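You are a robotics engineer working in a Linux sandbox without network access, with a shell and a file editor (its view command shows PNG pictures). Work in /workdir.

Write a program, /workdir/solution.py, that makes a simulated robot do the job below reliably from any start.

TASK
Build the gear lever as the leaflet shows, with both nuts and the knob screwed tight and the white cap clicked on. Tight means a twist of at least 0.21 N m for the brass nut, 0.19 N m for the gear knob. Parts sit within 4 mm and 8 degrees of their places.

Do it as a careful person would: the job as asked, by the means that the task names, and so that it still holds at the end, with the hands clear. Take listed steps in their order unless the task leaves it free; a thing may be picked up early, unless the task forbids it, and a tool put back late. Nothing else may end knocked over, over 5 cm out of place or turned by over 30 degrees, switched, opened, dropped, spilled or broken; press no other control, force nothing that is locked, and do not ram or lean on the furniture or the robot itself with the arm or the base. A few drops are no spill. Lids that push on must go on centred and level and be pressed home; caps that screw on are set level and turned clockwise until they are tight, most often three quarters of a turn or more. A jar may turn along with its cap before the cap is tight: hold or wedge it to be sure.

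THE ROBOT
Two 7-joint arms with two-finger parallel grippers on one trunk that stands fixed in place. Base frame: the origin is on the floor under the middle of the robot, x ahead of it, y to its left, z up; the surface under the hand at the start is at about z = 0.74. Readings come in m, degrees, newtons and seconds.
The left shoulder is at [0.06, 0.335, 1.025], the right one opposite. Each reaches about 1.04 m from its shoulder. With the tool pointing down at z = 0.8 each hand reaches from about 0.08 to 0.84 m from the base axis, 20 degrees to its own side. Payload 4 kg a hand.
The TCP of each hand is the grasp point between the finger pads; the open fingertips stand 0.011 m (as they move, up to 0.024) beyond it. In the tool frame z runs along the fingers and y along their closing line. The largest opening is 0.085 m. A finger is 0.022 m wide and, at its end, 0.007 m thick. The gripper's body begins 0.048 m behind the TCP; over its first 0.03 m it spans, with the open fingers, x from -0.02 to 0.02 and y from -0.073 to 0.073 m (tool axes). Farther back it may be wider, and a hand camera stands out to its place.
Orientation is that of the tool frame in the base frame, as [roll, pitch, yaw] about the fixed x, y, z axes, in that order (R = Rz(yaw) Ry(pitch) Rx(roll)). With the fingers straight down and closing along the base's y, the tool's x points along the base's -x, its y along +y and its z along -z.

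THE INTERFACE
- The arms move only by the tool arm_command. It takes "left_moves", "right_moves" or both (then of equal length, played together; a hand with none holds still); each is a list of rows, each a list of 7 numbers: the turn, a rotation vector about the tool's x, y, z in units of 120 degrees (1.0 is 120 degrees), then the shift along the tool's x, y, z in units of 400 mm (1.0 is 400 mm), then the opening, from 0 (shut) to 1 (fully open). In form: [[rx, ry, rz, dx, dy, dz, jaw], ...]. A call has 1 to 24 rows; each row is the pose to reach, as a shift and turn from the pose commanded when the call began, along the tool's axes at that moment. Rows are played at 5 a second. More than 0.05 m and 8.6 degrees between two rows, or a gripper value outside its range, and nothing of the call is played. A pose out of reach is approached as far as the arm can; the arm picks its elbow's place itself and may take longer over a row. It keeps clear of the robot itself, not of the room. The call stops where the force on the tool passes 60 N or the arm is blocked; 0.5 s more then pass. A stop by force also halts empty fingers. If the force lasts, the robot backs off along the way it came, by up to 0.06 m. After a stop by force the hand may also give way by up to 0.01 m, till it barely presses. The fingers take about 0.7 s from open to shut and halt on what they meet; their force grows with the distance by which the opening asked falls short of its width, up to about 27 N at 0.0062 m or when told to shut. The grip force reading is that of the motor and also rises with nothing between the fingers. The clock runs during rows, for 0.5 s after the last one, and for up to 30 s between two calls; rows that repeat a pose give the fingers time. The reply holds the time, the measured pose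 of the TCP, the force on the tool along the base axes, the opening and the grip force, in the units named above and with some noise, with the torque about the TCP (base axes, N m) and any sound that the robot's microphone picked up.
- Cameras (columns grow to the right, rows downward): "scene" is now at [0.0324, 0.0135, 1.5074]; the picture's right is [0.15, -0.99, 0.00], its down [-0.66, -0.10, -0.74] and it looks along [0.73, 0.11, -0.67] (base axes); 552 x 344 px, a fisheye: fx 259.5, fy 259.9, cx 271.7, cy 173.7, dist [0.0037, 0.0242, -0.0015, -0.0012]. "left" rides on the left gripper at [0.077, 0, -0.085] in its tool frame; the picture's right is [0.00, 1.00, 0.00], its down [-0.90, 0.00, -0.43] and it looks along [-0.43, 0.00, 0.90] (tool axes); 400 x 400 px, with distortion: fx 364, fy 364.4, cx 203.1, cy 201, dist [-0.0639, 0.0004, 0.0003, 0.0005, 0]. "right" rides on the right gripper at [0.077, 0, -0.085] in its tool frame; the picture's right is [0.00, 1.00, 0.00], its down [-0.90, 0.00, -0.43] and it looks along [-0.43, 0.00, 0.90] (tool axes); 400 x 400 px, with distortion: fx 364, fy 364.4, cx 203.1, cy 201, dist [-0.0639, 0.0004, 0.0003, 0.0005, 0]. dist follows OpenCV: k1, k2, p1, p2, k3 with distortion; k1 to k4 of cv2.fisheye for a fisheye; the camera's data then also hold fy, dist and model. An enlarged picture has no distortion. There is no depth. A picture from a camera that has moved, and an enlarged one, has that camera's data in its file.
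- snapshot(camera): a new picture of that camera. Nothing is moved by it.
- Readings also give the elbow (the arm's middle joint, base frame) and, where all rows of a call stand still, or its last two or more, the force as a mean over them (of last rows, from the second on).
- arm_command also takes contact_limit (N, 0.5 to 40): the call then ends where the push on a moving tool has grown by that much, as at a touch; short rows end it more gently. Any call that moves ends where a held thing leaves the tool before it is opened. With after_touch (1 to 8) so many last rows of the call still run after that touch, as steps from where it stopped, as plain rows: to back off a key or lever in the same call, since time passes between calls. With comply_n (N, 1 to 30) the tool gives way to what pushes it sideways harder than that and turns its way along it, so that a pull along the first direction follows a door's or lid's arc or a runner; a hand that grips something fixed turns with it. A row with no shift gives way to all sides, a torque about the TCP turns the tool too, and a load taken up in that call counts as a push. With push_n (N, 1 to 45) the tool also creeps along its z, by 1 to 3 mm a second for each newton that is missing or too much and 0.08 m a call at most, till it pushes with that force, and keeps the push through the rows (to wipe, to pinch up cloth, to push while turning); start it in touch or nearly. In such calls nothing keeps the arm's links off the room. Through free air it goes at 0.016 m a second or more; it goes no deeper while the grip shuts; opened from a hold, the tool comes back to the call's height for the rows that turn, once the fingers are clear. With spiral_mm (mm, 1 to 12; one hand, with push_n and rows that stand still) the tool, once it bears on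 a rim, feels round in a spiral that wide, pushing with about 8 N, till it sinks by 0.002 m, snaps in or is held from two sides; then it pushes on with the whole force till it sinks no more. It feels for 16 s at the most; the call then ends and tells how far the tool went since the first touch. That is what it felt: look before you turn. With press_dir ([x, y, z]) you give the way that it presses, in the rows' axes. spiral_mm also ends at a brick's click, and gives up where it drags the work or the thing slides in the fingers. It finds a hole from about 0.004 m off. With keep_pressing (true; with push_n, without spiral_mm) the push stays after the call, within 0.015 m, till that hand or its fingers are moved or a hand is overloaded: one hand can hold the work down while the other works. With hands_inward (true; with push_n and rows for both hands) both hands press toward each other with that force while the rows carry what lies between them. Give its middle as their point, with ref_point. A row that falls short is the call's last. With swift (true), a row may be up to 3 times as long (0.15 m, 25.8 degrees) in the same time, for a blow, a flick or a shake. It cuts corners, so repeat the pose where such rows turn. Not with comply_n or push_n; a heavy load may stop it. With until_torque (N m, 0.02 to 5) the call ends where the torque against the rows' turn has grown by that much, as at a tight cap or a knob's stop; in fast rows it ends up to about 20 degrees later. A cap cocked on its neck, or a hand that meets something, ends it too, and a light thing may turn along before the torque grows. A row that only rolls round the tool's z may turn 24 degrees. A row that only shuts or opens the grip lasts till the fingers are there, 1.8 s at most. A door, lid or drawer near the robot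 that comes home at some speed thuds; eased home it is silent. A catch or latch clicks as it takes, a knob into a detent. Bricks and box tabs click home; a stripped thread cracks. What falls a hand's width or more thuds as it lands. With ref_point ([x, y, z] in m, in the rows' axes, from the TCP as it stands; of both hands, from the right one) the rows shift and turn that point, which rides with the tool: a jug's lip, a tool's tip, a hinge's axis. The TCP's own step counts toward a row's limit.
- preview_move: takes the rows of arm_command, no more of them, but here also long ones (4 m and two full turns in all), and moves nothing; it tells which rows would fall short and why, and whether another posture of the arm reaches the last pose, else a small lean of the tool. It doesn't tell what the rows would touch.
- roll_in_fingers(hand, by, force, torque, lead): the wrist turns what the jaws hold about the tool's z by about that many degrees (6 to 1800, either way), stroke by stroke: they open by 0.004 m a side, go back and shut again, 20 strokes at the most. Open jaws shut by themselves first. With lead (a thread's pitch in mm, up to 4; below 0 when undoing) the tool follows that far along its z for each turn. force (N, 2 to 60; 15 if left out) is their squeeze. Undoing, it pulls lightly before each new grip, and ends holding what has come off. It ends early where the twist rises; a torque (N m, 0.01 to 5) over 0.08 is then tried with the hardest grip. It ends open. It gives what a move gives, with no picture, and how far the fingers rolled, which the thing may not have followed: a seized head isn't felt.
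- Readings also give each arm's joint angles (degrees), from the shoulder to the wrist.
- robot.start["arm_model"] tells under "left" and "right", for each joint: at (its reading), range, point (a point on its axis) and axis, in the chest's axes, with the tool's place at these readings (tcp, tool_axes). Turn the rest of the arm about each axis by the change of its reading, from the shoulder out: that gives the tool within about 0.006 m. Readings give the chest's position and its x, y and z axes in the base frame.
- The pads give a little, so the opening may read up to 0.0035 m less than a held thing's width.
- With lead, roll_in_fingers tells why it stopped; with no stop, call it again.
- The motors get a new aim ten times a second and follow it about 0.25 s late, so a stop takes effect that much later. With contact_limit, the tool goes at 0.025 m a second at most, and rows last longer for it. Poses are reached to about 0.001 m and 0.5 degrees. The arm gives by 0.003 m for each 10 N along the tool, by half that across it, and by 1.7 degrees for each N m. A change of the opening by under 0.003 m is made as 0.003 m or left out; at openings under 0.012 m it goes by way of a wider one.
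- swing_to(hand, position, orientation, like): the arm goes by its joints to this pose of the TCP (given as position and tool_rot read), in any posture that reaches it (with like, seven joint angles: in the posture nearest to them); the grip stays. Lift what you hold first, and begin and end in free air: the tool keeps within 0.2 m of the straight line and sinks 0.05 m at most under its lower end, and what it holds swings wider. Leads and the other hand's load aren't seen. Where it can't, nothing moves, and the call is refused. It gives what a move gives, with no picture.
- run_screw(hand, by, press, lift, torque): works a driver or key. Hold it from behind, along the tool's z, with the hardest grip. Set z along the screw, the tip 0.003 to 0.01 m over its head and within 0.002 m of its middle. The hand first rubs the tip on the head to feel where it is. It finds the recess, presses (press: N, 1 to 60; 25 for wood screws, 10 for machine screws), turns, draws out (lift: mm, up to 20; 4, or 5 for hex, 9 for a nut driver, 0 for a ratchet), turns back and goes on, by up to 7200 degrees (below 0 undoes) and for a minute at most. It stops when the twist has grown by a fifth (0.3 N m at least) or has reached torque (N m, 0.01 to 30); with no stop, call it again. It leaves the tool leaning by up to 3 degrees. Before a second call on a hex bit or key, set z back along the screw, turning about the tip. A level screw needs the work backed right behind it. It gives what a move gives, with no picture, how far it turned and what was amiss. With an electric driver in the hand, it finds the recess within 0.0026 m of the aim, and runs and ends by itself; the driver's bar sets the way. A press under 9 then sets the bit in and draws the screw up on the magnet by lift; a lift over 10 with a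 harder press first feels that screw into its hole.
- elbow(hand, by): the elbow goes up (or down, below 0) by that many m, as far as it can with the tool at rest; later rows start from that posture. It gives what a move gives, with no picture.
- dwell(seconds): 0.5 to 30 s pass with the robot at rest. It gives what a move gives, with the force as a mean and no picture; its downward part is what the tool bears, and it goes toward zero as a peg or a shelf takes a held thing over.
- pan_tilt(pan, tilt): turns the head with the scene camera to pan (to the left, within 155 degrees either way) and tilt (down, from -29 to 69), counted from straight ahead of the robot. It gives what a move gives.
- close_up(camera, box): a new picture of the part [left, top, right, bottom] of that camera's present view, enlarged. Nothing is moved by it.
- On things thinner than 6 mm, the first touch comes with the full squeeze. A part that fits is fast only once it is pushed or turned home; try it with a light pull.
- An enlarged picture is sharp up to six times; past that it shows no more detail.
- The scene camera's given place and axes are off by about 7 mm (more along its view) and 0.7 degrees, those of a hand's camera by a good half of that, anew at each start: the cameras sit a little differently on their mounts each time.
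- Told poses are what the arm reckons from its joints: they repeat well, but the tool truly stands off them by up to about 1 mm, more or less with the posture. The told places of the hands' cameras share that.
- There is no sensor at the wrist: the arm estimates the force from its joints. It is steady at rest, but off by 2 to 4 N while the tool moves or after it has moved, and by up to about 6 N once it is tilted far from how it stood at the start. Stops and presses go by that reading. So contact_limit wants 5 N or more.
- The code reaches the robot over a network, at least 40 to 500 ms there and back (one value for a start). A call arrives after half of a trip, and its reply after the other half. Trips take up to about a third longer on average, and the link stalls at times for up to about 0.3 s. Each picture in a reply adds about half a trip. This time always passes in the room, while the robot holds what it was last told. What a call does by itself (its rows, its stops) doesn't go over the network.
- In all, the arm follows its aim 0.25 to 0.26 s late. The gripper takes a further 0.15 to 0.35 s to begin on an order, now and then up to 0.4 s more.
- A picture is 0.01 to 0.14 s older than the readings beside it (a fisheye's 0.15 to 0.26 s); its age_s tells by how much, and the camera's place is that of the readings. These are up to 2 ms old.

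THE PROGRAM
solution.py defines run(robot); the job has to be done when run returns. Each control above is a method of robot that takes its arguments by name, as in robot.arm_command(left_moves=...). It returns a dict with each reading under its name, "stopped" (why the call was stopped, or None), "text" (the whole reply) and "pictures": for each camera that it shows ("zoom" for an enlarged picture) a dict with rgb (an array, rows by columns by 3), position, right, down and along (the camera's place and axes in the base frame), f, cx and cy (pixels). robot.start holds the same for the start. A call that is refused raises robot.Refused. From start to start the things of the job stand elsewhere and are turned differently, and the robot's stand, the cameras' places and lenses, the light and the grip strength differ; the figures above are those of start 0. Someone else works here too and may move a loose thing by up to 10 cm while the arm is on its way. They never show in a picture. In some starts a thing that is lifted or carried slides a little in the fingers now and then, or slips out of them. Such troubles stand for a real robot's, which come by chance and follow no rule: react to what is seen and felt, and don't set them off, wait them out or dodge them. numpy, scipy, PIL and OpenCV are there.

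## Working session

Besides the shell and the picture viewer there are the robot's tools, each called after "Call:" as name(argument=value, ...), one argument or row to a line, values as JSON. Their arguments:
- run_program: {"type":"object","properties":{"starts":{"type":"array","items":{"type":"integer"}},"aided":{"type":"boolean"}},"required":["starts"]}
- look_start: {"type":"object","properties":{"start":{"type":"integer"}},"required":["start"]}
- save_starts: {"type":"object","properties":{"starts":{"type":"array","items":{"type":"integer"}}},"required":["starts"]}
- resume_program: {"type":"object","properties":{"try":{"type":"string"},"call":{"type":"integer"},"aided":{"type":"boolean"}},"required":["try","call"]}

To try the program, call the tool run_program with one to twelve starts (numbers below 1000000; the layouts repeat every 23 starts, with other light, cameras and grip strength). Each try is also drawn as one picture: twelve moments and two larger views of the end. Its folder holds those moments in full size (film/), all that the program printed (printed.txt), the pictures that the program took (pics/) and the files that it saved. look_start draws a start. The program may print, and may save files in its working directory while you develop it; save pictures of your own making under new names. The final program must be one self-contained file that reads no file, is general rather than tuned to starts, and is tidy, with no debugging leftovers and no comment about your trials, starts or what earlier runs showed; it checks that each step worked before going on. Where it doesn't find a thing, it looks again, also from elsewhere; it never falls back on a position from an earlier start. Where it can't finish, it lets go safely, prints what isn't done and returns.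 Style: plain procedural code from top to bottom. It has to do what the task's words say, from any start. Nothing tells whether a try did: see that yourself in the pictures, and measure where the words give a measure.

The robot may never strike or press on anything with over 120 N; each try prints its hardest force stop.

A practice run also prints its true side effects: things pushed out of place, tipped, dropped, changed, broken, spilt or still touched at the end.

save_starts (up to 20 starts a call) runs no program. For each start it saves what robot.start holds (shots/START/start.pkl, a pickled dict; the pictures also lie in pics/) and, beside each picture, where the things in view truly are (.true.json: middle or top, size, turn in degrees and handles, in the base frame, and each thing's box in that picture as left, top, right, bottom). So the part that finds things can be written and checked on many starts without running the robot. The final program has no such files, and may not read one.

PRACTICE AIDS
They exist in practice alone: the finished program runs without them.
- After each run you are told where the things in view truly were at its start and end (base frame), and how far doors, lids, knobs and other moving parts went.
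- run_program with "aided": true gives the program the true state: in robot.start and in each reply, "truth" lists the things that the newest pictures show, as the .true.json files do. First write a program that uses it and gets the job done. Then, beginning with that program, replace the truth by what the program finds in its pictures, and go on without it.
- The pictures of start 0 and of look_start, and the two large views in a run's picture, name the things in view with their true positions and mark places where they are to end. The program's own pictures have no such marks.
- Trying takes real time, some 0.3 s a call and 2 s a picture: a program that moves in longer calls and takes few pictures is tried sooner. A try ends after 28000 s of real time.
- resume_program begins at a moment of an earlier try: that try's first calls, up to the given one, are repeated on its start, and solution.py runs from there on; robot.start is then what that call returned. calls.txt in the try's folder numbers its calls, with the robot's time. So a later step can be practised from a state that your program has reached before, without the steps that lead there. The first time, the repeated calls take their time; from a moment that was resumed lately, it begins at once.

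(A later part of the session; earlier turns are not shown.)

View /tmp/end_check68.png

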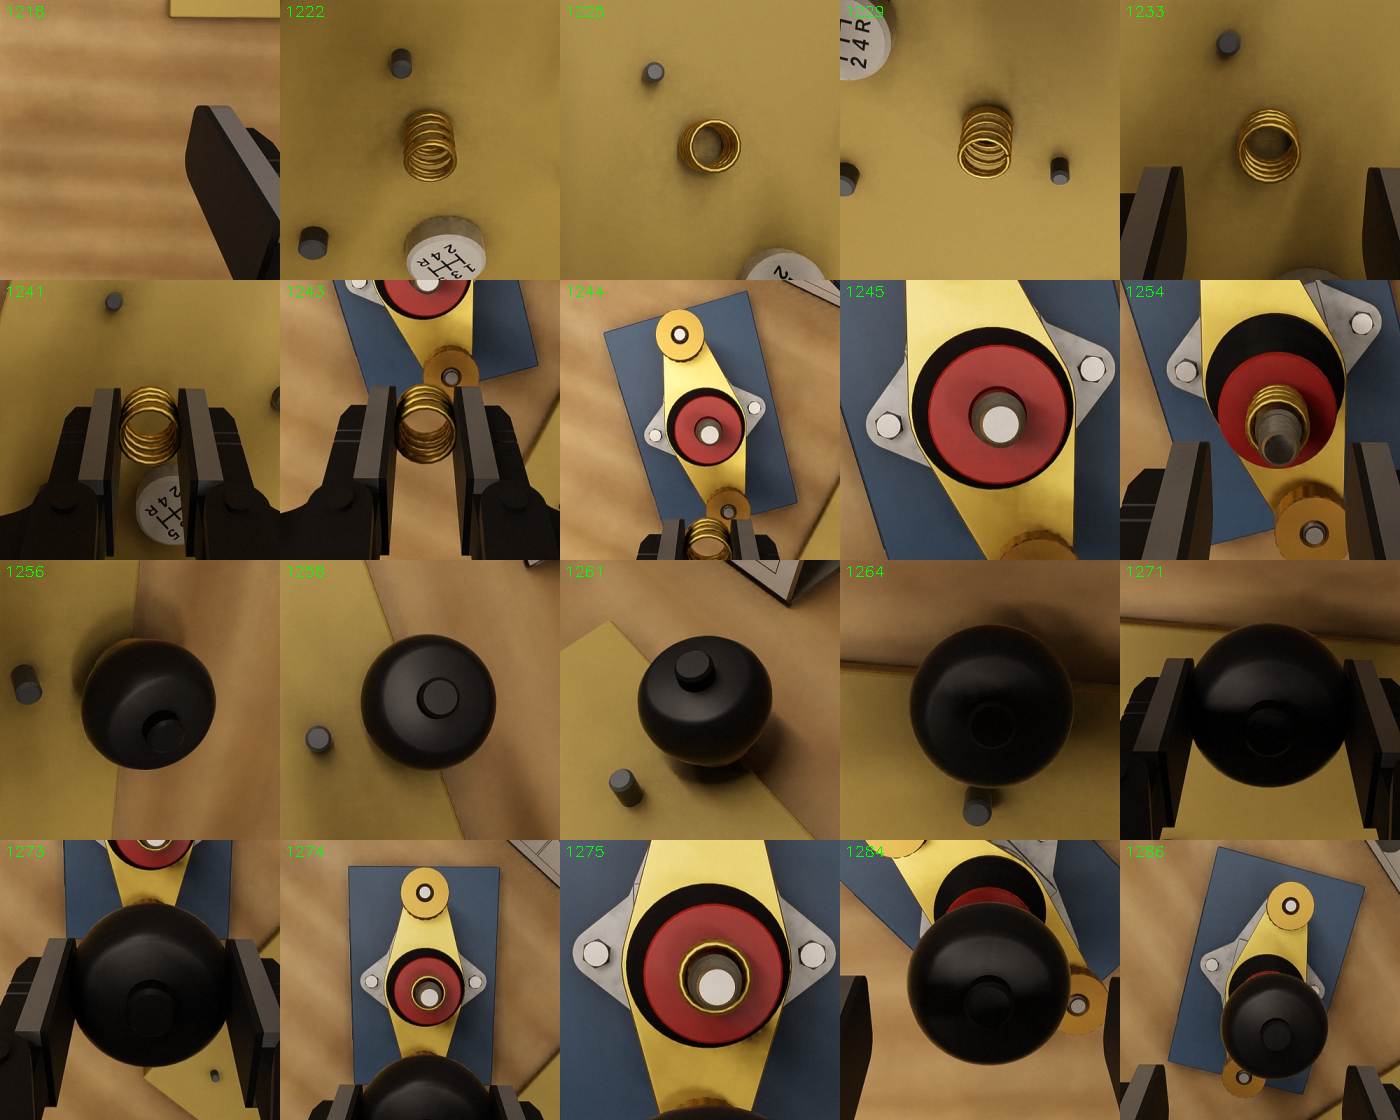

